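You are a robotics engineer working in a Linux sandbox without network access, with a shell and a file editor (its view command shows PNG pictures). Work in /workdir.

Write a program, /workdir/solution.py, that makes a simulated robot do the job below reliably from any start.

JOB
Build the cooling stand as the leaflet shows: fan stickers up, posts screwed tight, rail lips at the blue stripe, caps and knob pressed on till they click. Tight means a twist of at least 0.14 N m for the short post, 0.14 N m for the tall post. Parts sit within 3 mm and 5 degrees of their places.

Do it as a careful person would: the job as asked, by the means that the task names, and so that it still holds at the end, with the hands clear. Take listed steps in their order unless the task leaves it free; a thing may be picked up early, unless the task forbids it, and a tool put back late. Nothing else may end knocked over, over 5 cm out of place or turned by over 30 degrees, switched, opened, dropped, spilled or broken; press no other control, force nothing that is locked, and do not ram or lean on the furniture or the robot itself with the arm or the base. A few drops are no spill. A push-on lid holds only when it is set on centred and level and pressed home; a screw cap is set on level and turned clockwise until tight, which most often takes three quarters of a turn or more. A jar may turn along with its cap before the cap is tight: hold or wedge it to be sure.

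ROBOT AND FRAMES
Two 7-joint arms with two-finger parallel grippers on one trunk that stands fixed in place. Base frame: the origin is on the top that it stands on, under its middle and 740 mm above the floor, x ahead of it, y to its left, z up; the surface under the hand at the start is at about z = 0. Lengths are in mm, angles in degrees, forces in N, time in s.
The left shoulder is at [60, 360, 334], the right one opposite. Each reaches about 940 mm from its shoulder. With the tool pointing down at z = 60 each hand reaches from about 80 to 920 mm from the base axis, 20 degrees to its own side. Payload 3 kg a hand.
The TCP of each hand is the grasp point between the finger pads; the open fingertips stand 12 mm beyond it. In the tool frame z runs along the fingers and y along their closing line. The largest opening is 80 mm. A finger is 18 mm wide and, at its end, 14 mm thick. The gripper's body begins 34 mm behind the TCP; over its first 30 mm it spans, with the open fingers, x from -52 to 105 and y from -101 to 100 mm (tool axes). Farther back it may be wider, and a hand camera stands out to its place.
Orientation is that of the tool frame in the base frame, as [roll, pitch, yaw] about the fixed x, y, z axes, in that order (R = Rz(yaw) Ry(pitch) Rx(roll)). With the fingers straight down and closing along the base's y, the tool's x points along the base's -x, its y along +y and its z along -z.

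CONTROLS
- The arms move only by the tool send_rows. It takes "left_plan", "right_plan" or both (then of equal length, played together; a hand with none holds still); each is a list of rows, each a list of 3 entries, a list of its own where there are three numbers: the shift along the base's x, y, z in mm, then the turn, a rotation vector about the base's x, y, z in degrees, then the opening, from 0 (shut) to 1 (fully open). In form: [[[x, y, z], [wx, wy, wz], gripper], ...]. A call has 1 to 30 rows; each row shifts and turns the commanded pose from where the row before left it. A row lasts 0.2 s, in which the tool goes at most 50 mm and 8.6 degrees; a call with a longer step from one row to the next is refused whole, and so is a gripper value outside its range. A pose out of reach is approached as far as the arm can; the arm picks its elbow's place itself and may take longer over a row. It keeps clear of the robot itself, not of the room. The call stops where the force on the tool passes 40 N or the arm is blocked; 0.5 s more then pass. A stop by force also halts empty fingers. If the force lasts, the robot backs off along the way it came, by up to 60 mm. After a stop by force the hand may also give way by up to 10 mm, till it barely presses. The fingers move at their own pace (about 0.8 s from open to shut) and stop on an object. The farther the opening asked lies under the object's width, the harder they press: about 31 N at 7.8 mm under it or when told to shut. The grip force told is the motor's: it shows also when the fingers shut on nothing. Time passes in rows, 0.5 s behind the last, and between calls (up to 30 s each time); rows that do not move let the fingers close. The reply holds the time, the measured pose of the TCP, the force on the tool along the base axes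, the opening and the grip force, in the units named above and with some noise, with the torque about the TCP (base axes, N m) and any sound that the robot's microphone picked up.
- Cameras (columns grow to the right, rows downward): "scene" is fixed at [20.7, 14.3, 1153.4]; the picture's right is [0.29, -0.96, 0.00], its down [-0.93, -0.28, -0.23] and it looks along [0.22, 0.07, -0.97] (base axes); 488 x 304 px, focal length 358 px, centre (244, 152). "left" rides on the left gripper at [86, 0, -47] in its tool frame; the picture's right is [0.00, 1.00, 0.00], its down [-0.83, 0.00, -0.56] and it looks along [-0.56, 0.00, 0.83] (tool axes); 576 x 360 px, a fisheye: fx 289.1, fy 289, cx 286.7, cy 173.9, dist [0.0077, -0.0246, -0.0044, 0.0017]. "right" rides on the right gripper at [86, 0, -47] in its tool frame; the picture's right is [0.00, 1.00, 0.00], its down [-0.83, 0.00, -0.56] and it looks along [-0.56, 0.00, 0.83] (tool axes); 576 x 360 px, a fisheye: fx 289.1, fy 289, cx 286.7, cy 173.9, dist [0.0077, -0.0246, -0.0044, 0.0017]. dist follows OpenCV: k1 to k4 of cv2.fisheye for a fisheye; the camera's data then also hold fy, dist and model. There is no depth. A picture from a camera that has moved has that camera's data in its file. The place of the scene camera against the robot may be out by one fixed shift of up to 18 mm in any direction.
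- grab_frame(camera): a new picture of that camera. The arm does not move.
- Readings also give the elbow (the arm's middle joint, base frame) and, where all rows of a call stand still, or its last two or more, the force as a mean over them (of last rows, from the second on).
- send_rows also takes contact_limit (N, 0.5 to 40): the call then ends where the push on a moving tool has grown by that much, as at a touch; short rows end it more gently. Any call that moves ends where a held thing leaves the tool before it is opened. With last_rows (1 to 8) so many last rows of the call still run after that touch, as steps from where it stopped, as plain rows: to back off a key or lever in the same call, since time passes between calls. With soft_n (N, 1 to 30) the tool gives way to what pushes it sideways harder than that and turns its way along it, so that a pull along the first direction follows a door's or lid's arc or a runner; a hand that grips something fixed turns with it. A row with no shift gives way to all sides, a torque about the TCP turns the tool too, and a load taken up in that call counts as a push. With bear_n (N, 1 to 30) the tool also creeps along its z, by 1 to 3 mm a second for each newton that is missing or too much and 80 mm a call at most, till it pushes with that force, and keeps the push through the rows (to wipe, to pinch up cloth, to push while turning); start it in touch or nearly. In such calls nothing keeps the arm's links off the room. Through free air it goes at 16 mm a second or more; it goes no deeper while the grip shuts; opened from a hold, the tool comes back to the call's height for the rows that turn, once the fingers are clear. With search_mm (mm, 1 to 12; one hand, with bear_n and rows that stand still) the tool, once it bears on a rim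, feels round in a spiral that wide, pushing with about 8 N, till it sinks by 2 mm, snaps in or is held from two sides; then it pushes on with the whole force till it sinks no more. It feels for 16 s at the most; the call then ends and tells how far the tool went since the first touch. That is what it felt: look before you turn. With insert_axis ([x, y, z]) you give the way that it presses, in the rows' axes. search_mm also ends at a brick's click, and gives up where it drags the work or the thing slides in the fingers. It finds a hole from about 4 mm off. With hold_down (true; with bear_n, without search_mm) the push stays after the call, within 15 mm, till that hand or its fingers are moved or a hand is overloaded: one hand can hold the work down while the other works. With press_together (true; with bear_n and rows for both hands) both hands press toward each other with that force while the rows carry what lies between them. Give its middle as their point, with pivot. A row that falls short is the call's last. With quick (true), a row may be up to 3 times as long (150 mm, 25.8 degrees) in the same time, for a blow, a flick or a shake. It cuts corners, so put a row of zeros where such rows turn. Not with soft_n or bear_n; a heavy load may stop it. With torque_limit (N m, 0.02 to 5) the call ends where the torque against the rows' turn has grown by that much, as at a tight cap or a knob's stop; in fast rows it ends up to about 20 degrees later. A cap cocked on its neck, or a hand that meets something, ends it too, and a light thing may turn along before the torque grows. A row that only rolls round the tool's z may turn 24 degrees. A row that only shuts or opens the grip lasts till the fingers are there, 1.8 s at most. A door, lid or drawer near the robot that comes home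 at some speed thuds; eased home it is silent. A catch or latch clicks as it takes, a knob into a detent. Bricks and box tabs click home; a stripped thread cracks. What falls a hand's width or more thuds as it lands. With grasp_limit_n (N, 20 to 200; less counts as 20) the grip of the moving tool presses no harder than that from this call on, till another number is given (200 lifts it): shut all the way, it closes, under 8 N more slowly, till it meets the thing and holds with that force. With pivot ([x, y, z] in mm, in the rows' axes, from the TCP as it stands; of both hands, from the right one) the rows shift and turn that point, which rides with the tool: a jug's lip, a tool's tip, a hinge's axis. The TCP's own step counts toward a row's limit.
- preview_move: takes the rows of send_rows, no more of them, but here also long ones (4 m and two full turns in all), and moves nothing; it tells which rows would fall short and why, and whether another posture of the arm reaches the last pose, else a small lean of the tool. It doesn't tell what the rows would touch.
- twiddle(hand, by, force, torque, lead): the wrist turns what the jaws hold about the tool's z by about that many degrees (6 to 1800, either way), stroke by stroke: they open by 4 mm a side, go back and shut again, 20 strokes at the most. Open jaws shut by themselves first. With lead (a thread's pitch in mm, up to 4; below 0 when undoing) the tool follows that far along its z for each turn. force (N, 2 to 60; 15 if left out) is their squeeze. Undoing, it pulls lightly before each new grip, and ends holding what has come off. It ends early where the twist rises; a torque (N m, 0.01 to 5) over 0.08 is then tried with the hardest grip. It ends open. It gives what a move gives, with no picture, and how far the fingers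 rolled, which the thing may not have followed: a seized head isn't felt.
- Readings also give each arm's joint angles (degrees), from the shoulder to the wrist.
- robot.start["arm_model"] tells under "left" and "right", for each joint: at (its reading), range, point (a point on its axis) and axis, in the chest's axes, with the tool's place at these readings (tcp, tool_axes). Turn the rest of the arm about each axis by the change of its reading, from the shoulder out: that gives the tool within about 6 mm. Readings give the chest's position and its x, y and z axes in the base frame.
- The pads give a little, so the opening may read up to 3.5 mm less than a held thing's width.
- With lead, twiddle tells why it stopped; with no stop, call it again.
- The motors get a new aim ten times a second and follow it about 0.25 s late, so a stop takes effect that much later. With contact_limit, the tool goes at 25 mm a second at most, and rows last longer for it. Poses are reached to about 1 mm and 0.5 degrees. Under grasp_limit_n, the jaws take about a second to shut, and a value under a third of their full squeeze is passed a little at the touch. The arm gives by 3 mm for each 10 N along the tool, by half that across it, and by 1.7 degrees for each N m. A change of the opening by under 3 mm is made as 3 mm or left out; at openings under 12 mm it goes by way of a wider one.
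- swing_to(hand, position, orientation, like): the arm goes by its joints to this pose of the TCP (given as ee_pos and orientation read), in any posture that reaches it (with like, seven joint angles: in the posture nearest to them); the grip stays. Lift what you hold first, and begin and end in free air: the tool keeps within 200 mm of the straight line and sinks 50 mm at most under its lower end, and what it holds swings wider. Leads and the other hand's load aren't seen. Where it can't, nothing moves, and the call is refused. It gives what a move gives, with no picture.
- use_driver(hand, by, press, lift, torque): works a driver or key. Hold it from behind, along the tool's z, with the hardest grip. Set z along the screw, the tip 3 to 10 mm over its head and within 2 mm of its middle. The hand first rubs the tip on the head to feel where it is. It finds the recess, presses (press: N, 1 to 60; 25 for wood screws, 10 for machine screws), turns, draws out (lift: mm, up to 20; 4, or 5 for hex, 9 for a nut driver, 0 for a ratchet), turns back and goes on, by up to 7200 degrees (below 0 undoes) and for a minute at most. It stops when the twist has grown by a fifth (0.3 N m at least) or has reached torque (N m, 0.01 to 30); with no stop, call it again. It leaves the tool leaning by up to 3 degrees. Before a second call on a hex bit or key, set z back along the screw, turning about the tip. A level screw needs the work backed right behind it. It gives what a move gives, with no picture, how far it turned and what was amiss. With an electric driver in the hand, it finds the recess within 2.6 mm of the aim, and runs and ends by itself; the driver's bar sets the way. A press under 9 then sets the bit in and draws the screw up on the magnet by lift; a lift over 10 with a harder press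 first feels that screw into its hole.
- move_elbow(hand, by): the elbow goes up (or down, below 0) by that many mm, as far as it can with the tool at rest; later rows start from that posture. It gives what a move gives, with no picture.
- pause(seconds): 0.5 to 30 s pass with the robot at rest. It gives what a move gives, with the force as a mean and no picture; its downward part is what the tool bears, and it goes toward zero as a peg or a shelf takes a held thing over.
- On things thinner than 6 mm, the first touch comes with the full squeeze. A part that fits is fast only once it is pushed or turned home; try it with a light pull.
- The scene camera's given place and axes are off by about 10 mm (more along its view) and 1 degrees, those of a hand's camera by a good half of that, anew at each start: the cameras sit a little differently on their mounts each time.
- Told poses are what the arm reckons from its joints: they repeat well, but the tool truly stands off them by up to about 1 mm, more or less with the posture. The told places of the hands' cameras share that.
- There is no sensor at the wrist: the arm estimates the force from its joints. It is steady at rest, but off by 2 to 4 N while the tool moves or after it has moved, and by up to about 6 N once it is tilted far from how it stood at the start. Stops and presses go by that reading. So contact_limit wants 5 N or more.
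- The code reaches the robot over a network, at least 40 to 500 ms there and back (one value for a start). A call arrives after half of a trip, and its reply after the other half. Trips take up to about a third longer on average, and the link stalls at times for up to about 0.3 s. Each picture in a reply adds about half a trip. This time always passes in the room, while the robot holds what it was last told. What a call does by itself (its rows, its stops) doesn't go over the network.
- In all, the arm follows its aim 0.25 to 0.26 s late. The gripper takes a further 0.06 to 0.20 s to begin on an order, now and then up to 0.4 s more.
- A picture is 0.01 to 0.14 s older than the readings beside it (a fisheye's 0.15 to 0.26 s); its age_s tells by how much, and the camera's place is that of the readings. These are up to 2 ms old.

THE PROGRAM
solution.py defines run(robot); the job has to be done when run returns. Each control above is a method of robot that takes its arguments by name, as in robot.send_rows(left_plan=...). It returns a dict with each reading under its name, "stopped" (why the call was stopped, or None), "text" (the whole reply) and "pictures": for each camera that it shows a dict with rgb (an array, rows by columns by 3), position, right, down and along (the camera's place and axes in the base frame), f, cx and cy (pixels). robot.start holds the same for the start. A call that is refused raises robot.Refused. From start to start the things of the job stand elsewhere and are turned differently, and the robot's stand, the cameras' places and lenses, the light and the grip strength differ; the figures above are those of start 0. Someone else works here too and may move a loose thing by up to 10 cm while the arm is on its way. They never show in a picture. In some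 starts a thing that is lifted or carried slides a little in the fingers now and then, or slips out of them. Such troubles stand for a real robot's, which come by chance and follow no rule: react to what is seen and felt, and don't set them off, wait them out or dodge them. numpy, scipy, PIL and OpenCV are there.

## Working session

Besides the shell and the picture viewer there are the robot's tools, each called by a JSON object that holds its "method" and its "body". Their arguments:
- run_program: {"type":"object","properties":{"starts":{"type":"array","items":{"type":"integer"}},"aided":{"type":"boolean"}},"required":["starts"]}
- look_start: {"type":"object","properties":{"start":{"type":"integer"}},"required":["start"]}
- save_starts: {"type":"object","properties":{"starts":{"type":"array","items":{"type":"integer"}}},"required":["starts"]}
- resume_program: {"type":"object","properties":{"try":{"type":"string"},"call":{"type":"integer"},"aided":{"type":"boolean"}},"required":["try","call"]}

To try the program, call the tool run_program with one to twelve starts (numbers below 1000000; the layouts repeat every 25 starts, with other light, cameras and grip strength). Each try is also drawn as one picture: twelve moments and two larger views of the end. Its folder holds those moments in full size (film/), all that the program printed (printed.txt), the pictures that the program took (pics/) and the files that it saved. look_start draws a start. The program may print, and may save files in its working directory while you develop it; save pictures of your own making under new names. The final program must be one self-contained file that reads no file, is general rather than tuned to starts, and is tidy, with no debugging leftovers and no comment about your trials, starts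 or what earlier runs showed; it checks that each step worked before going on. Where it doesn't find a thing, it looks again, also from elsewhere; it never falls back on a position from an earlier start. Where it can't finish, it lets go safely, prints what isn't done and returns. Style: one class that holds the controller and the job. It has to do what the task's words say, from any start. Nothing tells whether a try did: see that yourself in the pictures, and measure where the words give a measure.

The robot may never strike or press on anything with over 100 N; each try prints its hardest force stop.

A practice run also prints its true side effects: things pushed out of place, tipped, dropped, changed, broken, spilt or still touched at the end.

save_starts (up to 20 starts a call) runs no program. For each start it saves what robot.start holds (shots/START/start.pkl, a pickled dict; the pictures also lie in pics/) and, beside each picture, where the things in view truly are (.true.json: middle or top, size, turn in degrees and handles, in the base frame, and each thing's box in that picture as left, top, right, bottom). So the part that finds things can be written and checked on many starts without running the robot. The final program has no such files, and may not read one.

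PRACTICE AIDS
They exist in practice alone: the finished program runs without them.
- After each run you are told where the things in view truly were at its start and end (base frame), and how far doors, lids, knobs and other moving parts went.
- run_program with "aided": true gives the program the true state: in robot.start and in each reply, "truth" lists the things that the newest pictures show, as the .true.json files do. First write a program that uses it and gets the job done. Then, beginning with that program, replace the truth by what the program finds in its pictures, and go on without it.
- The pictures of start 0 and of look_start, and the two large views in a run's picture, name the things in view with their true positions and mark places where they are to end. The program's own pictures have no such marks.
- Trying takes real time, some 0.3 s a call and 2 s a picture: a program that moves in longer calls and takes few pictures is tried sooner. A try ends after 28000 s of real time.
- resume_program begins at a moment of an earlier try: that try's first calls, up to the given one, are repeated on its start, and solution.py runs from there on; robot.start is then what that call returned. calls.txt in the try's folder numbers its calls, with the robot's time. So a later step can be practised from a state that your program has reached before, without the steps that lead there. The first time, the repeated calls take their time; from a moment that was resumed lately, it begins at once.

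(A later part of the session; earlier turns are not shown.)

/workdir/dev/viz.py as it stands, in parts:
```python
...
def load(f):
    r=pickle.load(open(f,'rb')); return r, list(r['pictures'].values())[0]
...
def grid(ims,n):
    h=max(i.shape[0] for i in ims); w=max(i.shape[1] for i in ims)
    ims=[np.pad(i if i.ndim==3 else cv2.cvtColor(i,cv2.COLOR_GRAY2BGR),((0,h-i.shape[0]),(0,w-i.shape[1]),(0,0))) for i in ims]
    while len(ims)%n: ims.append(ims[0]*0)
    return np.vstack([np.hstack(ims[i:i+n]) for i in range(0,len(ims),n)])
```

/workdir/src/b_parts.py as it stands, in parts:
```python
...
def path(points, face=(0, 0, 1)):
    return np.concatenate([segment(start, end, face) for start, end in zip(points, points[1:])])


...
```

```bash
cd /workdir && cat src/a_geometry.py src/b_parts.py
```

```text
"""Builds the laptop cooling stand in the leaflet's order: fans, guards, caps, knob, posts, rails.

Lengths are in mm and angles in degrees. A pose is a 4 x 4 matrix. A solid is (pose, half size, round): a box, or a
cylinder about its own z. A part's frame lies in the middle of its underside, as it sits in the finished stand.
"""
import heapq
import itertools
from types import SimpleNamespace as Record

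import cv2
import numpy as np
from numpy.linalg import inv, norm
from scipy.spatial.distance import cdist
from scipy.spatial.transform import Rotation

HANDS = ('left', 'right')
STILL = [(np.zeros(3), np.zeros(3))]


# ---------------------------------------------------------------------------------------------------- geometry

def turn(axis, degrees):
    """Rotation matrices about a named axis, one for each angle."""
    angle = np.radians(np.asarray(degrees, float))
    i, j, k = np.roll([0, 1, 2], -'xyz'.index(axis))
    matrix = np.zeros(angle.shape + (3, 3))
    matrix[..., i, i] = 1
    matrix[..., j, j] = matrix[..., k, k] = np.cos(angle)
    matrix[..., k, j] = np.sin(angle)
    matrix[..., j, k] = -np.sin(angle)
    return matrix


def frame(origin=(0, 0, 0), yaw=0, pitch=0, roll=0):
    pose = np.eye(4)
    pose[:3, :3] = turn('z', yaw) @ turn('y', pitch) @ turn('x', roll)
    pose[:3, 3] = origin
    return pose


def tool_frame(origin, yaw, tilt=0):
    """A tool pose with the fingers down. At yaw 0 its camera looks along +x; a positive tilt raises the camera."""
    return frame(origin, yaw, tilt + 180)


def carry(pose, points):
    return np.asarray(points, float) @ pose[:3, :3].T + pose[:3, 3]


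def nudged(pose, shift, spin=(0, 0, 0)):
    """The pose shifted along the base axes and turned about its own origin by a rotation vector."""
    result = pose.copy()
    result[:3, :3] = cv2.Rodrigues(np.radians(spin))[0] @ pose[:3, :3]
    result[:3, 3] += shift
    return result


def raised(pose, height):
    return nudged(pose, (0, 0, height))


def difference(start, end):
    """The shift and the rotation vector that lead from one pose to another."""
    return end[:3, 3] - start[:3, 3], Rotation.from_matrix(end[:3, :3] @ start[:3, :3].T).as_rotvec(degrees=True)


def heading(vector):
    return np.degrees(np.arctan2(vector[1], vector[0]))


def box(length, width, bottom, top, x=0, y=0):
    return frame((x, y, (bottom + top) / 2)), np.array([length, width, top - bottom]) / 2, False


def rod(diameter, bottom, top, x=0, y=0):
    return box(diameter, diameter, bottom, top, x, y)[:2] + (True,)


def placed(solids, pose):
    return [(pose @ own, half, is_round) for own, half, is_round in solids]


def in_solids(solids, points):
    """The points in each solid's own frame, and the solids' half sizes."""
    poses = np.array([solid[0] for solid in solids])
    axes = poses[:, :3, :3].transpose(1, 0, 2).reshape(3, -1)
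    local = (points @ axes).reshape(points.shape[:-1] + (len(solids), 3))
    return local - np.einsum('ni,nij->nj', poses[:, :3, 3], poses[:, :3, :3]), np.array([solid[1] for solid in solids])


def distance(solids, points):
    """Signed distance from each point to the nearest solid."""
    if not solids:
        return np.full(points.shape[:-1], np.inf)
    local, half = in_solids(solids, points)
    is_round = np.array([solid[2] for solid in solids])
    x, y, z = np.moveaxis(np.abs(local), -1, 0)
    a, c = np.where(is_round, np.sqrt(x * x + y * y), x) - half[:, 0], z - half[:, 2]
    b = np.where(is_round, -np.inf, y - half[:, 1])
    outside = np.sqrt(np.maximum(a, 0) ** 2 + np.maximum(b, 0) ** 2 + np.maximum(c, 0) ** 2)
    return (outside + np.minimum(np.maximum(np.maximum(a, b), c), 0)).min(-1)


def hidden(solids, eye, points, margin=0.0):
    """Which of the points the solids, grown by the margin, hide from the eye."""
    if not solids or not len(points):
        return np.zeros(len(points), bool)
    local, half = in_solids(solids, points)
    start, half = in_solids(solids, eye)[0], half + margin
    way = local - start + 1e-9
    is_round = np.array([solid[2] for solid in solids])
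    near, far = (-np.sign(way) * half - start) / way, (np.sign(way) * half - start) / way
    a, b = (way[..., :2] ** 2).sum(-1), (way[..., :2] * start[:, :2]).sum(-1)
    square = b * b - a * ((start[:, :2] ** 2).sum(-1) - half[:, 0] ** 2)
    root = np.sign(square) * np.sqrt(np.abs(square))
    enter = np.where(is_round, (-b - root) / a, np.maximum(near[..., 0], near[..., 1]))
    leave = np.where(is_round, (-b + root) / a, np.minimum(far[..., 0], far[..., 1]))
    enter, leave = np.maximum(enter, near[..., 2]), np.minimum(leave, far[..., 2])
    return (np.maximum(enter, 0) < np.minimum(leave, 1)).any(-1)


def corners(solid):
    """Points whose convex hull is the solid."""
    pose, half, is_round = solid
    angle = np.radians(np.arange(0, 360, 18))
    ring = np.c_[np.cos(angle), np.sin(angle)] if is_round else np.array([(1, 1), (-1, 1), (-1, -1), (1, -1)])
    return carry(pose, np.vstack([np.c_[ring, np.full(len(ring), side)] for side in (-1, 1)]) * half)


def spheres(*rows):
    """Rows of (xs, ys, zs, radius), each spread over all its combinations, as an array of x, y, z, radius."""
    return np.array([spot for row in rows for spot in itertools.product(*map(np.atleast_1d, row))], float)


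# ---------------------------------------------------------------------------------------------------- the robot

SHOULDER = np.array([60.0, -360.0, 334.0])          # of the right arm; the left arm is its mirror image
MIRROR = np.array([1.0, -1.0, 1.0])
LINK_TWIST = (0, -90, 90, 90, -90, 90, 90)
LINK_OFFSET = np.array([[0, 0, 0], [0, 0, 0], [0, -316, 0], [82.5, 0, 0], [-82.5, 384, 0], [0, 0, 0], [88, 0, 0]])
JOINT_SIGN, JOINT_ZERO = np.array([1, 1, 1, -1, 1, -1, 1]), np.array([0, 0, 0, 0, 0, 180, 45])
TOOL_LENGTH, TOOL_TURN = 207, turn('z', 135)
HOME = np.array([0.0, -35.0, 0.0, 140.0, 0.0, 75.0, 0.0])
LINK_SPHERES = (
    spheres((0, (-80, -30), 0, 58)),
    spheres((0, 0, (30, 80), 58), (0, (-70, -130, -190), 0, 60)),
    spheres((0, 0, -70, 60), (82, (20, 60), 0, 56)),
    spheres((0, 0, (20, 60), 56), (-82, (60, 110), 0, 58)),
    spheres((0, 0, -220, 55), (0, 52, -175, 45), (0, 85, (-125, -70), 36), (0, (30, 80), 0, 52)),
    spheres((0, 0, 9, 52), (88, (-20, 35), 0, 50)))
ARM_RADII = np.concatenate([link[:, 3] for link in LINK_SPHERES])
ARM_LINKS = np.concatenate([np.full(len(link), i) for i, link in enumerate(LINK_SPHERES)])
HAND_BODY = spheres(((-13, 13), np.linspace(-95, 95, 14), -41, 11), (0, np.linspace(-78, 78, 6), (-64, -88), 31),
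                    (92, 0, -66, 22), (55, 0, -83, 14), (-47, (-11, 11), (-51, -76), 8),
                    (0, 0, (-135, -170), 49), (0, (-68, 68), -130, 28))
CAMERA_STAND = [rod(116, 0, 60), box(130, 70, 40, 135, 15), rod(60, 0, 1200)]
ARM_BASE = {hand: [box(226, 190, 0, 30, 19, y), box(154, 150, 0, 140, -17, y), rod(150, 0, 145, 60, y),
                   rod(122, 0, 395, 60, y)] for hand, y in zip(HANDS, (360, -360))}


def link_turn(index, angle):
    return turn('x', LINK_TWIST[index]) @ turn('z', angle)


def arm_frames(hand, joints):
    """Origins and axes of the seven links and of the tool, for one posture or many."""
    angles = np.asarray(joints) * JOINT_SIGN + JOINT_ZERO
    origin, axes, links = SHOULDER + np.zeros(angles.shape[:-1] + (3,)), np.eye(3), []
    for i in range(7):
        origin, axes = origin + axes @ LINK_OFFSET[i], axes @ link_turn(i, angles[..., i])
        links.append((origin, axes))
    side = MIRROR if hand == 'left' else np.ones(3)
    links.append((origin + axes[..., 2] * TOOL_LENGTH, axes @ TOOL_TURN * side))
    return [(origin * side, axes * side[:, None]) for origin, axes in links]


def tool_pose(hand, joints):
    pose = np.eye(4)
    pose[:3, 3], pose[:3, :3] = arm_frames(hand, joints)[-1]
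    return pose


def on_link(link, points):
    origin, axes = link
    return points[:, :3] @ np.swapaxes(axes, -1, -2) + origin[..., None, :]


def arm_points(links):
    return np.concatenate([on_link(link, shape) for link, shape in zip(links, LINK_SPHERES)], axis=-2)


def sphere_gap(points, radii, others, other_radii):
    """The least gap between each set of spheres and one other set."""
    gaps = cdist(points.reshape(-1, 3), others) - other_radii
    return (gaps.min(1).reshape(points.shape[:-1]) - radii).min(-1)


def finger_points(opening):
    """Small spheres over both fingers."""
    one = spheres(((-9, 0, 9), (0, 7, 14), (12, 3), 1), ((-9, 9), (0, 15), -6, 1), ((-6, 6), 19, (-17, -27), 8))
    one[:, 1] += opening / 2
    return np.vstack([one, one * [1, -1, 1, 1]])


def finger_solids(opening):
    """What the hand hides from its own camera."""
    return [box(46, 206, -110, -33)] + [solid for side in (-1, 1) for solid in (
        box(18, 15, -8, 12, 0, side * (opening / 2 + 7.5)), box(22, 20, -22, -4, 0, side * (opening / 2 + 15)),
        box(22, 16, -34, -20, 0, side * (opening / 2 + 20)))]


def postures(hand, pose, limits, step=4.0):
    """The joint angles that give a tool pose, for a spread of angles of the last joint."""
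    side = MIRROR if hand == 'left' else np.ones(3)
    tcp, axes = pose[:3, 3] * side, pose[:3, :3] * side * side[:, None]
    in_plane = heading(tcp - SHOULDER) - heading(axes[:, 1]) + 90
    last = np.arange(limits[6, 0] + (in_plane - limits[6, 0]) % step, limits[6, 1], step) + JOINT_ZERO[6]
    a7, branch = np.tile(last, 2), np.repeat([1, -1], len(last))
    link6 = axes @ TOOL_TURN.T @ link_turn(6, a7).transpose(0, 2, 1)
    wrist = tcp - TOOL_LENGTH * axes[:, 2] - link6 @ LINK_OFFSET[6] - SHOULDER
    upper, fore = np.hypot(316, 82.5), np.hypot(384, 82.5)
    with np.errstate(invalid='ignore'):
        elbow = np.arccos((upper ** 2 + fore ** 2 - (wrist ** 2).sum(1)) / (2 * upper * fore))
        a4 = np.degrees(elbow + np.arctan2(316, 82.5) + np.arctan2(384, 82.5)) - 360
        in4 = np.array([82.5, 0, 316]) @ link_turn(3, a4) + LINK_OFFSET[4]
        in6 = np.einsum('ni,nij->nj', wrist, link6)
        a6 = np.degrees(np.arctan2(in6[:, 0], in6[:, 1]) + branch * np.arccos(in4[:, 1] / norm(in6[:, :2], axis=1)))
    link5 = link6 @ link_turn(5, a6).transpose(0, 2, 1)
    in5 = np.einsum('ni,nij->nj', wrist, link5) * np.sign(in4[:, :1])
    a5 = np.degrees(np.arctan2(-in5[:, 1], in5[:, 0]))
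    link3 = link5 @ (link_turn(3, a4) @ link_turn(4, a5)).transpose(0, 2, 1)
    found = []
    for s in (1, -1):
        a1, a3 = np.arctan2(s * link3[:, 1, 2], s * link3[:, 0, 2]), np.arctan2(s * link3[:, 2, 1], -s * link3[:, 2, 0])
        shoulder = np.degrees([a1, s * np.arccos(np.clip(link3[:, 2, 2], -1, 1)), a3])
        found.append((np.c_[shoulder.T, a4, a5, a6 % 360, a7] - JOINT_ZERO) * JOINT_SIGN)
    found = np.vstack(found)
    return found[((found > limits[:, 0] + 3) & (found < limits[:, 1] - 3)).all(1)]


# ---------------------------------------------------------------------------------------------------- the parts

def outline(solid):
    """Samples of a solid's edges: rows of point, direction and the normals of the two faces that meet there."""
    pose, half, is_round = solid
    if is_round:
        angle = np.radians(np.arange(0, 361, 6 if half[0] > 4 else 15))
        ring = half[0] * np.c_[np.cos(angle), np.sin(angle), 0 * angle]
    else:
        ring = np.array([(1, 1, 0), (-1, 1, 0), (-1, -1, 0), (1, -1, 0), (1, 1, 0)]) * half
    up = np.array([0, 0, 1.0])
    faces = np.cross(np.diff(ring, axis=0), up)
    rows = []
    for i, face in enumerate(faces):
        rows += [segment(ring[i] + side * half[2] * up, ring[i + 1] + side * half[2] * up, side * up, face)
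                 for side in (-1, 1)]
        rows.append(segment(ring[i] - half[2] * up, ring[i] + half[2] * up, faces[i - 1], face, 1.5))
    rows = np.concatenate(rows) @ pose[:3, :3].T
    rows[:, 0] += pose[:3, 3]
    return rows


def segment(start, end, face=(0, 0, 1), other=(0, 0, 0), spacing=3.0):
    """Edge samples along a line. Without a second face it is a mark, seen wherever its face is."""
    start, way = np.array(start, float), np.subtract(end, start)
    count = int(np.ceil(norm(way) / spacing))
    return np.array([(start + way * (i + 0.5) / count, way / norm(way), face, other) for i in range(count)], float)


def path(points, face=(0, 0, 1)):
    return np.concatenate([segment(start, end, face) for start, end in zip(points, points[1:])])


def circle(radius, x, y, z, up=1):
    """Edge samples round a hole or a mark in a face that looks up or down."""
    angle = np.linspace(0, 2 * np.pi, int(12 + 2 * radius), endpoint=False)
    return np.array([((x + radius * np.cos(a), y + radius * np.sin(a), z), (-np.sin(a), np.cos(a), 0), (0, 0, up),
                      (0, 0, 0)) for a in angle])


def model(colour, solids, marks=(), **more):
    edges = [outline(solid) for solid in solids]
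    owner = np.concatenate([np.full(len(rows), i) for i, rows in enumerate(edges)]
                           + [np.zeros(len(rows), int) for rows in marks])
    hull = np.vstack([corners(solid) for solid in solids])
    return Record(colour=colour, solids=solids, edges=np.concatenate(edges + list(marks)), owner=owner, hull=hull,
                  **more)


def corner_holes(z, up=1):
    return [circle(2.5, x, y, z, up) for x in (-20, 20) for y in (-20, 20)]


def rail_holes(z, up=1):
    return [circle(4.75, x, 0, z, up) for x in (-STUD_X, STUD_X)]


def post(colour, length):
    return model(colour, [rod(25, 0, length), rod(7.5, length, length + 9)], [circle(3.15, 0, 0, 0, -1)])


PLATE_TOP, PIN_TOP, STUD_TOP, SHAFT_TOP = 24, 54, 34, 37
FAN_X, STUD_X, STUD_Y = (-75, 0, 75), 128, 72
PINS = [(x + side * 20, side * 20) for x in FAN_X for side in (-1, 1)]
STUDS = [(x, y) for y in (-STUD_Y, STUD_Y) for x in (-STUD_X, STUD_X)]
STRIPE = [(-100, -93, 24), (100, -93, 24), (100, -85, 24), (-100, -85, 24), (-100, -93, 24)]
MODELS = {
    'plate': model('grey', [box(300, 190, 18, PLATE_TOP)], [circle(22, x, 0, 24) for x in FAN_X] + [path(STRIPE)]),
    'fan': model('black', [box(50, 50, 0, 15)],
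                 [circle(9, 0, 0, 15), circle(23, 0, 0, 15)] + corner_holes(15) + corner_holes(0, -1)),
    'guard': model('white', [box(50, 50, 0, 8)], [circle(22.5, 0, 0, 8)] + corner_holes(8) + corner_holes(0, -1)),
    'cap': model('red', [rod(12, 0, 13)]),
    'knob': model('orange', [rod(20, 0, 16)]),
    'short post': post('blue', 42),
    'tall post': post('black', 66),
    'lipped rail': model('blue', [box(290, 24, 0, 14), box(36, 4, 14, 28, -90, -10), box(36, 4, 14, 28, 90, -10)],
                         rail_holes(14)),
    'plain rail': model('black', [box(290, 24, 0, 14)], rail_holes(14)),
    'leaflet': model('white', [(frame(roll=60) @ frame((0, 153, -1)), np.array([210, 152, 1.0]), False)]),
}
PLATE_PARTS = ([rod(4, PLATE_TOP, PIN_TOP, *spot) for spot in PINS] + [rod(6, PLATE_TOP, SHAFT_TOP, STUD_X, 0)]
               + [rod(6, PLATE_TOP, STUD_TOP, *spot) for spot in STUDS])
LEAFLET_BULK = [(frame(roll=60) @ frame((0, 153, -30)), np.array([215, 157, 35.0]), False), box(430, 125, 0, 220, 0, 160)]
```

```bash
cd /workdir && cat src/d_motion.py dev/exp_collect.py dev/viz.py dev/fake.py
```

```text
class Trouble(Exception):
    """A step could not be carried out."""


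class StandBuilder:
    """Drives both arms, keeps track of where things are, and builds the stand."""

    def __init__(self, robot):
        self.robot = robot
        self.now = dict(robot.start)
        self.limits = np.array(robot.start['arm_model']['right']['range'])
        self.aim = {hand: self.pose(hand) for hand in HANDS}
        self.jaws = {hand: 1.0 for hand in HANDS}
        self.mount = {hand: np.eye(4) for hand in HANDS}
        self.held = {hand: None for hand in HANDS}
        self.plate = None
        self.leaflet = None
        self.wall = -570.0
        self.parts = []

    # ------------------------------------------------------------------------------------------ readings and rows

    def pose(self, hand):
        roll, pitch, yaw = self.now[hand + '_orientation']
        return frame(self.now[hand + '_ee_pos'], yaw, pitch, roll)

    def joints(self, hand):
        return np.array(self.now[hand + '_joint angles'])

    def opening(self, hand):
        return self.now[hand + '_gripper_width']

    def send(self, hand, rows, **options):
        """Plays rows of (shift, spin) and keeps the commanded pose up to date."""
        plan = [[list(map(float, shift)), list(map(float, spin)), self.jaws[hand]] for shift, spin in rows]
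        self.now = self.robot.send_rows(**{hand + '_plan': plan}, **options)
        for shift, spin in rows:
            self.aim[hand] = nudged(self.aim[hand], shift, spin)
        if self.now['stopped'] or 'bear_n' in options:
            self.aim[hand] = self.pose(hand)
        return not self.now['stopped']

    def rows_to(self, hand, goal, step):
        shift, spin = difference(self.aim[hand], goal)
        count = int(max(1, np.ceil(norm(shift) / step), np.ceil(norm(spin) / 8)))
        return [(shift / count, spin / count)] * count

    def glide(self, hand, goal, step=25, **options):
        """Goes straight to a pose and comes to rest. Tells whether nothing stopped it."""
        rows = self.rows_to(hand, goal, step) + STILL
        return all(self.send(hand, rows[i:i + 30], **options) for i in range(0, len(rows), 30))

    def grip(self, hand, width):
        self.jaws[hand] = float(np.clip(width / 80, 0, 1))
        self.send(hand, STILL)

    # ------------------------------------------------------------------------------------------ keeping clear

    def room(self):
        """The walls and the leaflet. Until the leaflet is found, the whole back of the table counts as taken."""
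        walls = [box(3000, 200, 0, 2000, 0, self.wall - 100), box(200, 3000, 0, 2000, 890)]
        if self.leaflet is not None:
            return walls + placed(LEAFLET_BULK, self.leaflet)
        return walls + [solid for y in (-400, 0, 400) for solid in placed(LEAFLET_BULK, frame((470, y, 0), -90))]

    def things(self, without=()):
        """The plate and the parts that are not in a hand."""
        solids = [solid for part in self.parts if part.pose is not None and not any(part is other for other in without)
                  for solid in placed(part.model.solids, part.pose)]
        if self.plate is not None:
            solids += placed(MODELS['plate'].solids + PLATE_PARTS, self.plate)
        return solids

    def arm_spheres(self, hand):
        links = arm_frames(hand, self.joints(hand))
        shape = np.vstack([HAND_BODY, finger_points(self.opening(hand))[-4:]])
        return np.vstack([arm_points(links), on_link(links[-1], shape)]), np.r_[ARM_RADII, shape[:, 3]]

    def arm_gap(self, hand, links):
        """How far the arm's links stay from the room, from the robot and from what may stand on the table."""
        other = HANDS[hand == 'left']
        points = arm_points(links)
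        far = ARM_LINKS >= 3
        return np.minimum.reduce([
            (distance(self.room() + CAMERA_STAND + ARM_BASE[other], points) - ARM_RADII).min(-1),
            (distance(ARM_BASE[hand], points[:, far]) - ARM_RADII[far]).min(-1),
            (points[..., 2] - ARM_RADII).min(-1) - 80,
            sphere_gap(points, ARM_RADII, *self.arm_spheres(other))])

    def self_gap(self, links, shape):
        """How far the wrist, the hand and its load stay from the shoulder and the upper arm."""
        points = arm_points(links)
        outer = np.concatenate([points[:, -5:], on_link(links[-1], shape)], axis=1)
        inner = ARM_LINKS <= 1
        gaps = norm(outer[:, :, None] - points[:, None, inner], axis=-1) - ARM_RADII[inner]
        return (gaps.min(2) - np.r_[ARM_RADII[-5:], shape[:, 3]]).min(1)

    def hand_gap(self, hand, points, radii, without=()):
        """How far spheres on the hand stay from everything but the table."""
        fixed = self.room() + CAMERA_STAND + ARM_BASE['left'] + ARM_BASE['right']
        return np.minimum.reduce([(distance(self.things(without), points) - radii).min(-1),
                                  (distance(fixed, points) - radii).min(-1) - 4,
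                                  sphere_gap(points, radii, *self.arm_spheres(HANDS[hand == 'left'])) - 10])

    def strain(self, hand, joints):
        """What speaks against each posture: joints near their ends, an elbow swung out, a singular arm, little room."""
        links = arm_frames(hand, joints)
        gap = np.minimum(self.arm_gap(hand, links), self.self_gap(links, HAND_BODY[-7:]))
        spare = np.minimum(joints - self.limits[:, 0], self.limits[:, 1] - joints)
        jacobian = np.stack([np.c_[np.cross(axes[..., 2], links[-1][0] - origin) / 300, axes[..., 2]]
                             for origin, axes in links[:7]], axis=1)
        weakest = np.linalg.svd(jacobian, compute_uv=False)[:, -1]
        cost = ((np.maximum(25 - spare, 0) / 12) ** 2).sum(1) + (0.15 / weakest) ** 2 + (joints[:, 2] / 70) ** 2 \
            + (joints[:, 4] / 130) ** 2 + (np.maximum(45 - gap, 0) / 25) ** 2
        return np.where(gap > 5, cost, np.inf)

    def reach(self, hand, poses):
        """The best posture in which to begin a straight run through the poses, and its cost."""
        first = track = cost = None
        for pose in poses:
            joints = postures(hand, pose, self.limits)
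            if not len(joints):
                return np.inf, None
            strain = self.strain(hand, joints)
            if first is None:
                first, track, cost = joints, joints, strain
                continue
            jumps = cdist(track, joints)
            nearest = jumps.argmin(1)
            track, cost = joints[nearest], np.maximum(cost, strain[nearest]) + (jumps.min(1) / 50) ** 4
        cost = cost + np.abs(first - self.joints(hand)).max(1) / 400
        return (cost.min(), first[cost.argmin()]) if cost.min() < 25 else (np.inf, None)

    def way_gaps(self, hand, joints):
        """The least gap of arm, hand and load in each of the postures."""
        shape = np.vstack([HAND_BODY, finger_points(self.opening(hand))[::3]])
        part = self.held[hand]
        if part is not None:
            edge = part.model.edges[:, 0]
            load = carry(part.grasp, edge[np.linspace(0, len(edge) - 1, 60).astype(int)])
            shape = np.vstack([shape, np.c_[load, np.full(len(load), 2)]])
        links = arm_frames(hand, joints)
        points = on_link(links[-1], shape)
        return np.minimum.reduce([self.arm_gap(hand, links) + 10, self.self_gap(links, shape) + 10,
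                                  self.hand_gap(hand, points, shape[:, 3]), (points[..., 2] - shape[:, 3]).min(1) - 10])

    def way_is_clear(self, hand, start, end):
        """Whether a swing of all joints from one posture to another keeps clear; near its ends it may be as tight."""
        joints = np.linspace(start, end, int(np.abs(end - start).max() / 4) + 3)
        gaps, share = self.way_gaps(hand, joints), np.linspace(0, 1, len(joints))
        wanted = np.minimum(22, np.minimum(gaps[0] + 60 * share, gaps[-1] + 60 * (1 - share)) - 6)
        return bool((gaps >= np.maximum(wanted, min(gaps[0], gaps[-1], 2) - 1)).all())

    def route(self, hand, goal):
        """Postures that lead to the goal by clear swings."""
        start = self.joints(hand)
        stops = [start, goal]
        for end in (start, goal):
            for height in (70, 180):
                above = postures(hand, raised(tool_pose(hand, end), height), self.limits)
                if len(above):
                    stops.append(above[norm(above - end, axis=1).argmin()])
        for share in (0, 0.5, 1):
            between = start + share * (goal - start)
            stops.append(np.r_[np.clip(between[0] + between[2], -20, 50), HOME[1:6], between[6]])
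        stops += [np.r_[end[0], np.clip(end[1], -60, -10), end[2], 125, end[4], 80, end[6]] for end in (start, goal)]
        stops += [(stop + end) / 2 for stop in stops[-5:] for end in (start, goal)]
        queue, done = [(0.0, 0.0, [0])], set()
        while queue:
            _, length, way = heapq.heappop(queue)
            if way[-1] in done or (len(way) > 1 and not self.way_is_clear(hand, stops[way[-2]], stops[way[-1]])):
                continue
            if way[-1] == 1:
                return [stops[i] for i in way[1:]]
            done.add(way[-1])
            for i in set(range(len(stops))) - done:
                longer = length + 15 + norm(stops[i] - stops[way[-1]])
                heapq.heappush(queue, (longer + norm(stops[i] - goal) + 15 * (i != 1), longer, way + [i]))
        return None

    def swing(self, hand, goal, splits=3):
        """Swings to a posture, in halves where the tool would stray far from the straight line."""
        start = self.joints(hand)
        tcp = arm_frames(hand, np.linspace(start, goal, 13))[-1][0]
        stray = norm(tcp - np.linspace(tcp[0], tcp[-1], 13), axis=1).max()
        if not splits or (stray < 130 and tcp[:, 2].min() > min(tcp[0, 2], tcp[-1, 2]) - 30):
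            pose = tool_pose(hand, goal)
            angles = Rotation.from_matrix(pose[:3, :3]).as_euler('xyz', degrees=True)
            try:
                self.now = self.robot.swing_to(hand=hand, position=pose[:3, 3].tolist(), orientation=angles.tolist(),
                                               like=goal.tolist())
            except self.robot.Refused as refusal:
                if not splits:
                    raise Trouble(f'the {hand} arm would not swing: {refusal}')
            else:
                self.aim[hand] = self.pose(hand) if self.now['stopped'] else pose
                if self.now['stopped']:
                    raise Trouble(f"the {hand} arm was stopped on its way: {self.now['stopped']}")
                return
        self.swing(hand, (start + goal) / 2, splits - 1)
        self.swing(hand, goal, splits - 1)

    def travel(self, hand, goal):
        way = self.route(hand, goal)
        if way is None:
            raise Trouble(f'the {hand} arm finds no clear way')
        for stop in way:
            self.swing(hand, stop)

    def visit(self, hand, poses):
        """Travels to the easiest of the poses. Tells whether one could be reached."""
        options = [self.reach(hand, [pose]) for pose in poses]
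        for _, joints in sorted((option for option in options if option[1] is not None), key=lambda o: o[0]):
            if self.way_gaps(hand, joints[None])[0] > 15 and self.route(hand, joints) is not None:
                self.travel(hand, joints)
                return True
        return False

    def park(self, hand):
        """Draws an arm back over its own side, out of the other one's way."""
        rest = np.r_[-20 if hand == 'left' else -5, HOME[1:]]
        if np.abs(self.joints(hand) - rest)[:6].max() > 8:
            self.travel(hand, np.r_[rest[:6], np.clip(self.joints(hand)[6], -100, 30)])


import pickle
CAMERA = np.array([86, 0, -47.])
def look_pose(target, yaw, tilt, dist):
    P = tool_frame((0,0,0), yaw, tilt)
    P[:3,3] = np.array(target) - P[:3,:3] @ (CAMERA + dist*np.array([-.5624,0,.8269]))
    return P
def run(robot):
    b = StandBuilder(robot); log=[]; truth={}
    def shot(h, tag):
        b.send(h, STILL)
        r = robot.grab_frame(camera=h); r={**b.now, **r}; r['tag']=tag; r['hand']=h; log.append(r)
        for t in r.get('truth',[]): truth[t['name'],tuple(t['centre'])]=t
    for t in robot.start['truth']: truth[t['name'],tuple(t['centre'])]=t
    for h in HANDS:
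        P=b.pose(h); b.glide(h, nudged(P,(0,0,max(0,340-P[2,3]))))
    try:
      for h in HANDS: b.park(h)
      for h,spots in (('left',[(220,540),(450,500),(450,150),(220,100)]),('right',[(220,-430),(450,-430),(450,-80),(220,-80)])):
        for x,y in spots:
            if b.visit(h,[look_pose((x,y,0),0,34,420)]): shot(h,'survey')
            else: print('no',h,x,y)
        pl=[t for t in truth.values() if t['name']=='cooler plate'][0]
        b.plate=frame(pl['centre'][:2]+[0],pl['yaw']); c=np.array(pl['centre'][:2]+[24.]); s=1 if h=='right' else -1
        for yaw,tilt,d in ((0,0,230),(60,25,260),(120,0,230),(180,0,230),(-60,0,230)):
            if b.visit(h,[look_pose(c,s*(yaw+k),tilt,d) for k in (0,-20,20)]): shot(h,'cal'); print(h,yaw,b.joints(h))
            else: print('no',h,yaw)
        b.park(h)
    finally:
        pickle.dump((robot.start,log,list(truth.values())),open('data.pkl','wb'))
import numpy as np, cv2, pickle
def proj(p, X):
    X=np.asarray(X,float)-np.asarray(p['position'])
    x=X@p['right']; y=X@p['down']; z=X@p['along']
    if 'dist' in p:
        r=np.hypot(x,y)+1e-9; t=np.arctan2(r,z); k=p['dist']; t2=t*t
        d=t*(1+t2*(k[0]+t2*(k[1]+t2*(k[2]+t2*k[3]))))
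        return np.stack([p['cx']+p['f']*d*x/r, p['cy']+p['fy']*d*y/r],-1)
    return np.stack([p['cx']+p['f']*x/z,p['cy']+p['f']*y/z],-1)
def plane(p,o,u,v,w,h,s):
    a,b=np.meshgrid((np.arange(int(w*s))+.5)/s-w/2,(np.arange(int(h*s))+.5)/s-h/2)
    X=np.array(o)+a[...,None]*np.array(u)+b[...,None]*np.array(v)
    m=proj(p,X).astype(np.float32)
    return cv2.remap(p['rgb'][:,:,::-1],m[...,0],m[...,1],cv2.INTER_CUBIC)
def load(f):
    r=pickle.load(open(f,'rb')); return r, list(r['pictures'].values())[0]
def wb(im,q=97):
    im=im.astype(float); return np.clip(im/np.percentile(im.reshape(-1,3),q,axis=0)*235,0,255).astype(np.uint8)
def grid(ims,n):
    h=max(i.shape[0] for i in ims); w=max(i.shape[1] for i in ims)
    ims=[np.pad(i if i.ndim==3 else cv2.cvtColor(i,cv2.COLOR_GRAY2BGR),((0,h-i.shape[0]),(0,w-i.shape[1]),(0,0))) for i in ims]
    while len(ims)%n: ims.append(ims[0]*0)
    return np.vstack([np.hstack(ims[i:i+n]) for i in range(0,len(ims),n)])
import sys,time; sys.path.insert(0,'/workdir/dev')
import numpy as np, pickle
from sol import *
np.set_printoptions(suppress=True,precision=2,linewidth=170)
class Fake:
    class Refused(Exception): pass
    def __init__(s,start): s.start=start; s.st=dict(start); s.n=0; s.lim=np.array(start['arm_model']['right']['range'])
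    def setq(s,h,q):
        P=tool_pose(h,q); s.st=dict(s.st); s.st[h+'_joint angles']=list(q); s.st[h+'_ee_pos']=P[:3,3].tolist(); s.st[h+'_orientation']=Rotation.from_matrix(P[:3,:3]).as_euler('xyz',degrees=True).tolist()
    def swing_to(s,hand,position,orientation,like): s.setq(hand,np.array(like)); s.n+=1; return s.st
    def send_rows(s,**k):
        for h in HANDS:
            if h+'_plan' in k:
                q=np.array(s.st[h+'_joint angles']); P=tool_pose(h,q)
                for d,w,g in k[h+'_plan']:
                    P=nudged(P,d,w)
                    if np.any(d) or np.any(w):
                        Q=postures(h,P,s.lim+[-3,3],1.); q=Q[norm(Q-q,axis=1).argmin()]
                s.setq(h,q); s.st[h+'_gripper_width']=g*80
        return s.st
    def grab_frame(s,camera): return {}
```

```bash
cd /workdir && cat dev/fit0.py dev/t3.py
```

```text
import sys; sys.path.insert(0,'/workdir/dev')
from viz import *
from scipy.spatial.transform import Rotation as Rot
from scipy.optimize import least_squares
def corr(p,c):
    R=np.array([p['right'],p['down'],p['along']]).T
    q=dict(p); q['position']=p['position']+R@c[:3]
    R=R@Rot.from_rotvec(c[3:6],degrees=True).as_matrix()
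    q['right'],q['down'],q['along']=R.T
    if len(c)>6: q['f']=p['f']*(1+c[6]/100); q['fy']=p['fy']*(1+c[6]/100)
    return q
def line(a,b,n):
    t=(np.arange(n)+.5)/n; a=np.array(a,float); b=np.array(b,float)
    return a+t[:,None]*(b-a), np.tile((b-a)/np.linalg.norm(b-a),(n,1))
def circ(c,r,n):
    t=np.arange(n)*2*np.pi/n; e=np.stack([np.cos(t),np.sin(t),0*t],1)
    return np.array(c)+r*e, np.stack([-e[:,1],e[:,0],0*t],1)
def rect(x0,x1,y0,y1,z,s):
    c=[(x0,y0,z),(x1,y0,z),(x1,y1,z),(x0,y1,z)]
    return [line(c[i],c[(i+1)%4],s[i%2]) for i in range(4)]
def cat(L): return np.vstack([l[0] for l in L]),np.vstack([l[1] for l in L])
def world(P,x):
    return P@Rot.from_euler('z',x[2],degrees=True).as_matrix().T+[x[0],x[1],0]
def measure(p,P,T,rng):
    u=proj(p,P); t=proj(p,P+.1*T)-u; t/=np.linalg.norm(t,axis=1,keepdims=True); n=np.stack([t[:,1],-t[:,0]],1)
    s=np.arange(-rng-1,rng+1.01,.5)
    g=(u[:,None,None]+s[None,:,None,None]*n[:,None,None]+np.array([-1,0,1.])[None,None,:,None]*t[:,None,None]).astype(np.float32)
    v=cv2.remap(p['rgb'].astype(np.float32),g[...,0].reshape(len(u),-1),g[...,1].reshape(len(u),-1),cv2.INTER_CUBIC).reshape(len(u),len(s),3,3).mean(2)
    d=np.linalg.norm(v[:,2:]-v[:,:-2],axis=2); s=s[1:-1]
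    k=np.clip((d*np.exp(-.5*(s/rng)**2)).argmax(1),1,len(s)-2); i=np.arange(len(u))
    a,b,c=d[i,k-1],d[i,k],d[i,k+1]
    off=s[k]+.5*np.clip(.5*(a-c)/(a-2*b+c-1e-9),-1,1)
    ok=(b>=a)&(b>=c)&(b>8)&(u[:,0]>8)&(u[:,0]<568)&(u[:,1]>5)&(u[:,1]<355)&(np.hypot(u[:,0]-287,u[:,1]-174)<290)
    return u+off[:,None]*n,n,ok
np.set_printoptions(suppress=True,linewidth=200)
PL=cat(rect(-150,150,-95,95,24,(40,25))+[circ((k*75,0,24),22,30) for k in (-1,0,1)]+rect(-100,100,-93,-85,24,(30,2)))
def refine(p,x,model=PL):
    c=np.zeros(6); Rw=Rot.from_euler('z',x[2],degrees=True).as_matrix(); P=world(model[0],x)
    for rng in (3,2,1.5,1.5):
        u,n,ok=measure(corr(p,c),P,model[1]@Rw.T,rng)
        o=least_squares(lambda c:np.r_[((proj(corr(p,c),P)-u)*n).sum(1)[ok],c*[1,1,1,5,5,5]*.3],c,loss='cauchy',f_scale=.3); c=o.x
    return corr(p,c),c,np.median(abs(o.fun))
def zoom(p,centre,half,scale,polys=()):
    u=proj(p,centre); x0,y0=u-half
    a=(np.arange(int(2*half*scale))+.5)/scale
    X,Y=np.meshgrid(x0+a,y0+a)
    im=cv2.remap(p['rgb'][:,:,::-1],X.astype(np.float32),Y.astype(np.float32),cv2.INTER_CUBIC)
    im=(255*np.clip(im/np.percentile(im,99.5),0,1)**.8).astype(np.uint8)
    for P in polys:
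        for q in (proj(p,P)-[x0,y0])*scale-.5:
            cv2.circle(im,(int(round(q[0])),int(round(q[1]))),1,(0,255,255),-1)
    return im[::-1,::-1].copy()
from fit0 import *
def calib(pics):
    x=np.r_[222,151,-176, np.zeros(6)]
    for it,rng in enumerate((12,12,8,6,4,3,2,2)):
        P,T=PL; Rw=Rot.from_euler('z',x[2],degrees=True).as_matrix()
        M=[measure(corr(p,x[3:9]),world(P,x),T@Rw.T,rng) for p in pics]
        o=least_squares(lambda x:np.concatenate([((proj(corr(p,x[3:9]),world(P,x))-u)*n).sum(1)[ok] for p,(u,n,ok) in zip(pics,M)]),x,loss='cauchy',f_scale=rng/6); x=o.x
    print(np.round(x,2),np.median(abs(o.fun))); return x
L=lambda n:load(f'/workdir/runs/006_start0/{n}.pkl')[1]
xl=calib([L(f'l{k}') for k in range(5)]+[load(f'/workdir/runs/005_start0/top{k}.pkl')[1] for k in (9,10)])
xr=calib([L(f'r{k}') for k in list(range(10))+[21,22]])
pickle.dump((xl,xr),open('x_lr.pkl','wb'))
ims=[]
for n,c,yaw in [('l6',(361,360,20),-89),('l7',(241,335,15),141),('l8',(241,335,15),141),('l9',(449+15.6,407-127,14),-83),('l10',(449+13.4,407-109,14),-83),('l10',(449+13.4,407-109,28),-83),
   ('r13',(294,-68,12.5),64),('r15',(393,-242,12.5),-56),('r17',(481+13.4,-146+127.3,14),-96),('r17',(407,40,16),0),('r20',(235,-114,13),0),('r12',(294-25.5*.438,-68-25.5*.899,12.5),None)]:
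    p=corr(L(n),(xl if n[0]=='l' else xr)[3:9])
    if yaw is None: u=np.array([.899,-.438,0]); v=np.array([0,0,-1.])
    else:
        R=Rot.from_euler('z',yaw,degrees=True).as_matrix(); u,v=R[:,0],-R[:,1]
    im=plane(p,c,u,v,80,70,5.5); im=(255*np.clip(im/np.percentile(im,99.5),0,1)**.7).astype(np.uint8)
    for k in range(-40,41,5):
        for j in range(-35,36,5): cv2.circle(im,(int((k+40)*5.5),int((j+35)*5.5)),2 if k==j==0 else 1,(0,0,255) if k%10==0 and j%10==0 else (0,255,255),-1)
    ims.append(im)
cv2.imwrite('/workdir/m.png',grid(ims,4))
```

```bash
cd /workdir && cat > dev/t5.py <<'E'
import sys; sys.path.insert(0,'/workdir/dev')
from viz import *
n=sys.argv[1]; tag=sys.argv[2]
st,log,truth=pickle.load(open(f'/workdir/runs/008_start{n}/data.pkl','rb'))
ims=[list(r['pictures'].values())[0]['rgb'][::-1,::-1,::-1] for r in log if r['tag']==tag]
if tag=='survey': ims.append(st['pictures']['scene']['rgb'][:,:,::-1])
cv2.imwrite('/workdir/m.png',grid(ims,3))
for t in truth: print(t)
E
python3 dev/t5.py 1 survey
```

```text
{'name': 'cooler plate', 'centre': [256.0, 40.0, 27.0], 'size': [300.0, 190.0, 54.0], 'yaw': 173.0, 'tilt': 0, 'foot_top_z': [0.0, 54.0]}
{'name': 'small fan', 'centre': [158.0, 265.0, 8.0], 'size': [50.0, 50.0, 15.0], 'yaw': 60.0, 'tilt': 0, 'foot_top_z': [0.0, 15.0]}
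{'name': 'fan guard', 'centre': [360.0, 270.0, 16.0], 'size': [50.0, 50.0, 8.0], 'yaw': -90.0, 'tilt': 0, 'foot_top_z': [12.0, 20.0]}
{'name': 'small fan', 'centre': [278.0, 383.0, 8.0], 'size': [50.0, 50.0, 15.0], 'yaw': -47.0, 'tilt': 0, 'foot_top_z': [0.0, 15.0]}
{'name': 'fan guard', 'centre': [358.0, 368.0, 16.0], 'size': [50.0, 50.0, 8.0], 'yaw': -88.0, 'tilt': 0, 'foot_top_z': [12.0, 20.0]}
{'name': 'fan guard', 'centre': [360.0, 440.0, 16.0], 'size': [50.0, 50.0, 8.0], 'yaw': -90.0, 'tilt': 0, 'foot_top_z': [12.0, 20.0]}
{'name': 'lipped rail', 'centre': [528.0, 346.0, 14.0], 'size': [290.0, 24.0, 28.0], 'yaw': -112.0, 'tilt': 0, 'foot_top_z': [0.0, 28.0]}
{'name': 'plain rail', 'centre': [440.0, -275.0, 7.0], 'size': [290.0, 24.0, 14.0], 'yaw': -90.0, 'tilt': 0, 'foot_top_z': [0.0, 14.0]}
{'name': 'pin cap', 'centre': [290.0, -216.0, 7.0], 'size': [12.0, 12.0, 13.0], 'yaw': -32.0, 'tilt': 0, 'foot_top_z': [0.0, 13.0]}
{'name': 'pin cap', 'centre': [325.0, -433.0, 7.0], 'size': [12.0, 12.0, 13.0], 'yaw': 15.0, 'tilt': 0, 'foot_top_z': [0.0, 13.0]}
{'name': 'short post', 'centre': [354.0, -201.0, 13.0], 'size': [25.0, 25.0, 51.0], 'yaw': -90.0, 'tilt': 90, 'foot_top_z': [0.0, 25.0]}
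{'name': 'short post', 'centre': [291.0, -150.0, 26.0], 'size': [25.0, 25.0, 51.0], 'yaw': -76.0, 'tilt': 0, 'foot_top_z': [0.0, 51.0]}
{'name': 'tall post', 'centre': [357.0, -330.0, 13.0], 'size': [25.0, 25.0, 75.0], 'yaw': 177.0, 'tilt': 90, 'foot_top_z': [0.0, 25.0]}
{'name': 'tall post', 'centre': [226.0, -411.0, 13.0], 'size': [25.0, 25.0, 75.0], 'yaw': -11.0, 'tilt': 90, 'foot_top_z': [0.0, 25.0]}
{'name': 'speed knob', 'centre': [365.0, -113.0, 8.0], 'size': [20.0, 20.0, 16.0], 'yaw': -103.0, 'tilt': 0, 'foot_top_z': [0.0, 16.0]}
{'name': 'leaflet', 'centre': [582.0, -36.0, 133.0], 'size': [420.0, 193.0, 265.0], 'yaw': -91.0, 'tilt': 0, 'foot_top_z': [0.0, 265.0]}
{'name': 'small fan', 'centre': [116.0, 515.0, 8.0], 'size': [50.0, 50.0, 15.0], 'yaw': 55.0, 'tilt': 0, 'foot_top_z': [0.0, 15.0]}
{'name': 'pin cap', 'centre': [70.0, -91.0, 7.0], 'size': [12.0, 12.0, 13.0], 'yaw': -118.0, 'tilt': 0, 'foot_top_z': [0.0, 13.0]}
{'name': 'pin cap', 'centre': [183.0, -221.0, 7.0], 'size': [12.0, 12.0, 13.0], 'yaw': -14.0, 'tilt': 0, 'foot_top_z': [0.0, 13.0]}
{'name': 'pin cap', 'centre': [221.0, -193.0, 7.0], 'size': [12.0, 12.0, 13.0], 'yaw': 92.0, 'tilt': 0, 'foot_top_z': [0.0, 13.0]}
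{'name': 'pin cap', 'centre': [145.0, -267.0, 7.0], 'size': [12.0, 12.0, 13.0], 'yaw': 37.0, 'tilt': 0, 'foot_top_z': [0.0, 13.0]}
```

View /workdir/m.png

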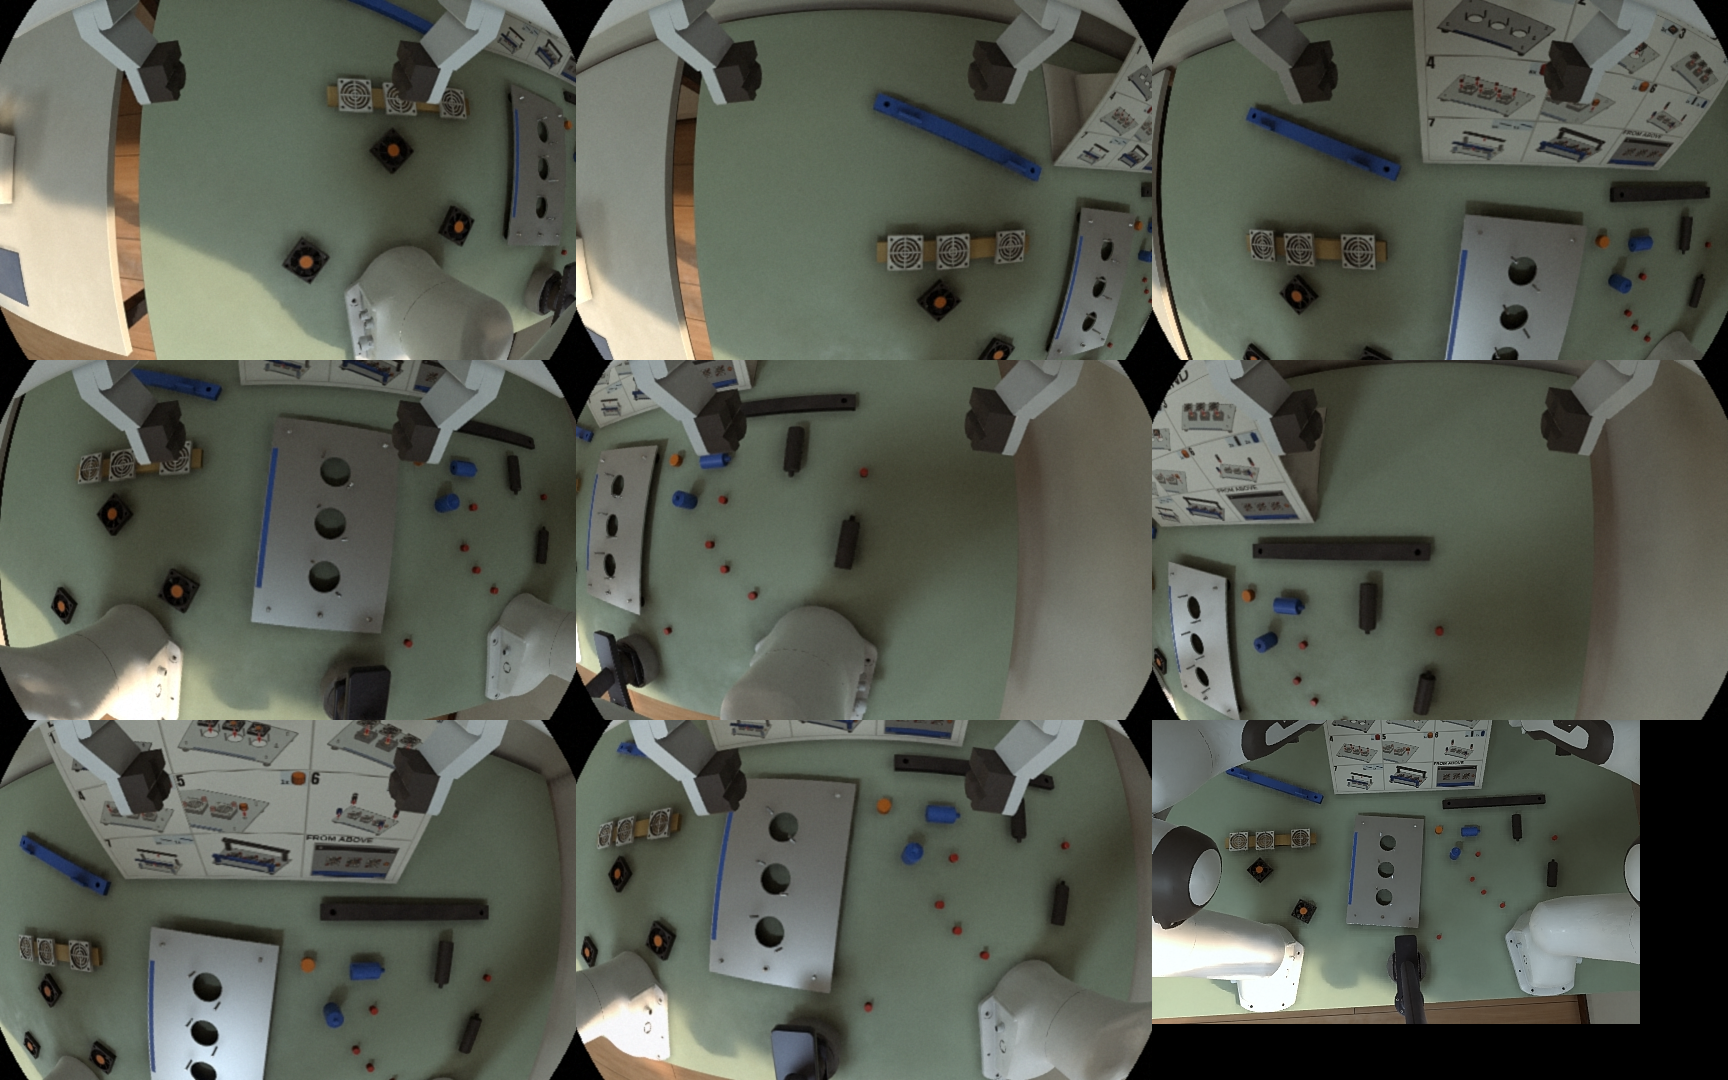

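```bash
cd /workdir && python3 dev/t5.py 13 survey >/dev/null; cp m.png m2.png; python3 dev/t5.py 22 survey > /dev/null
```

```text
(no output)
```

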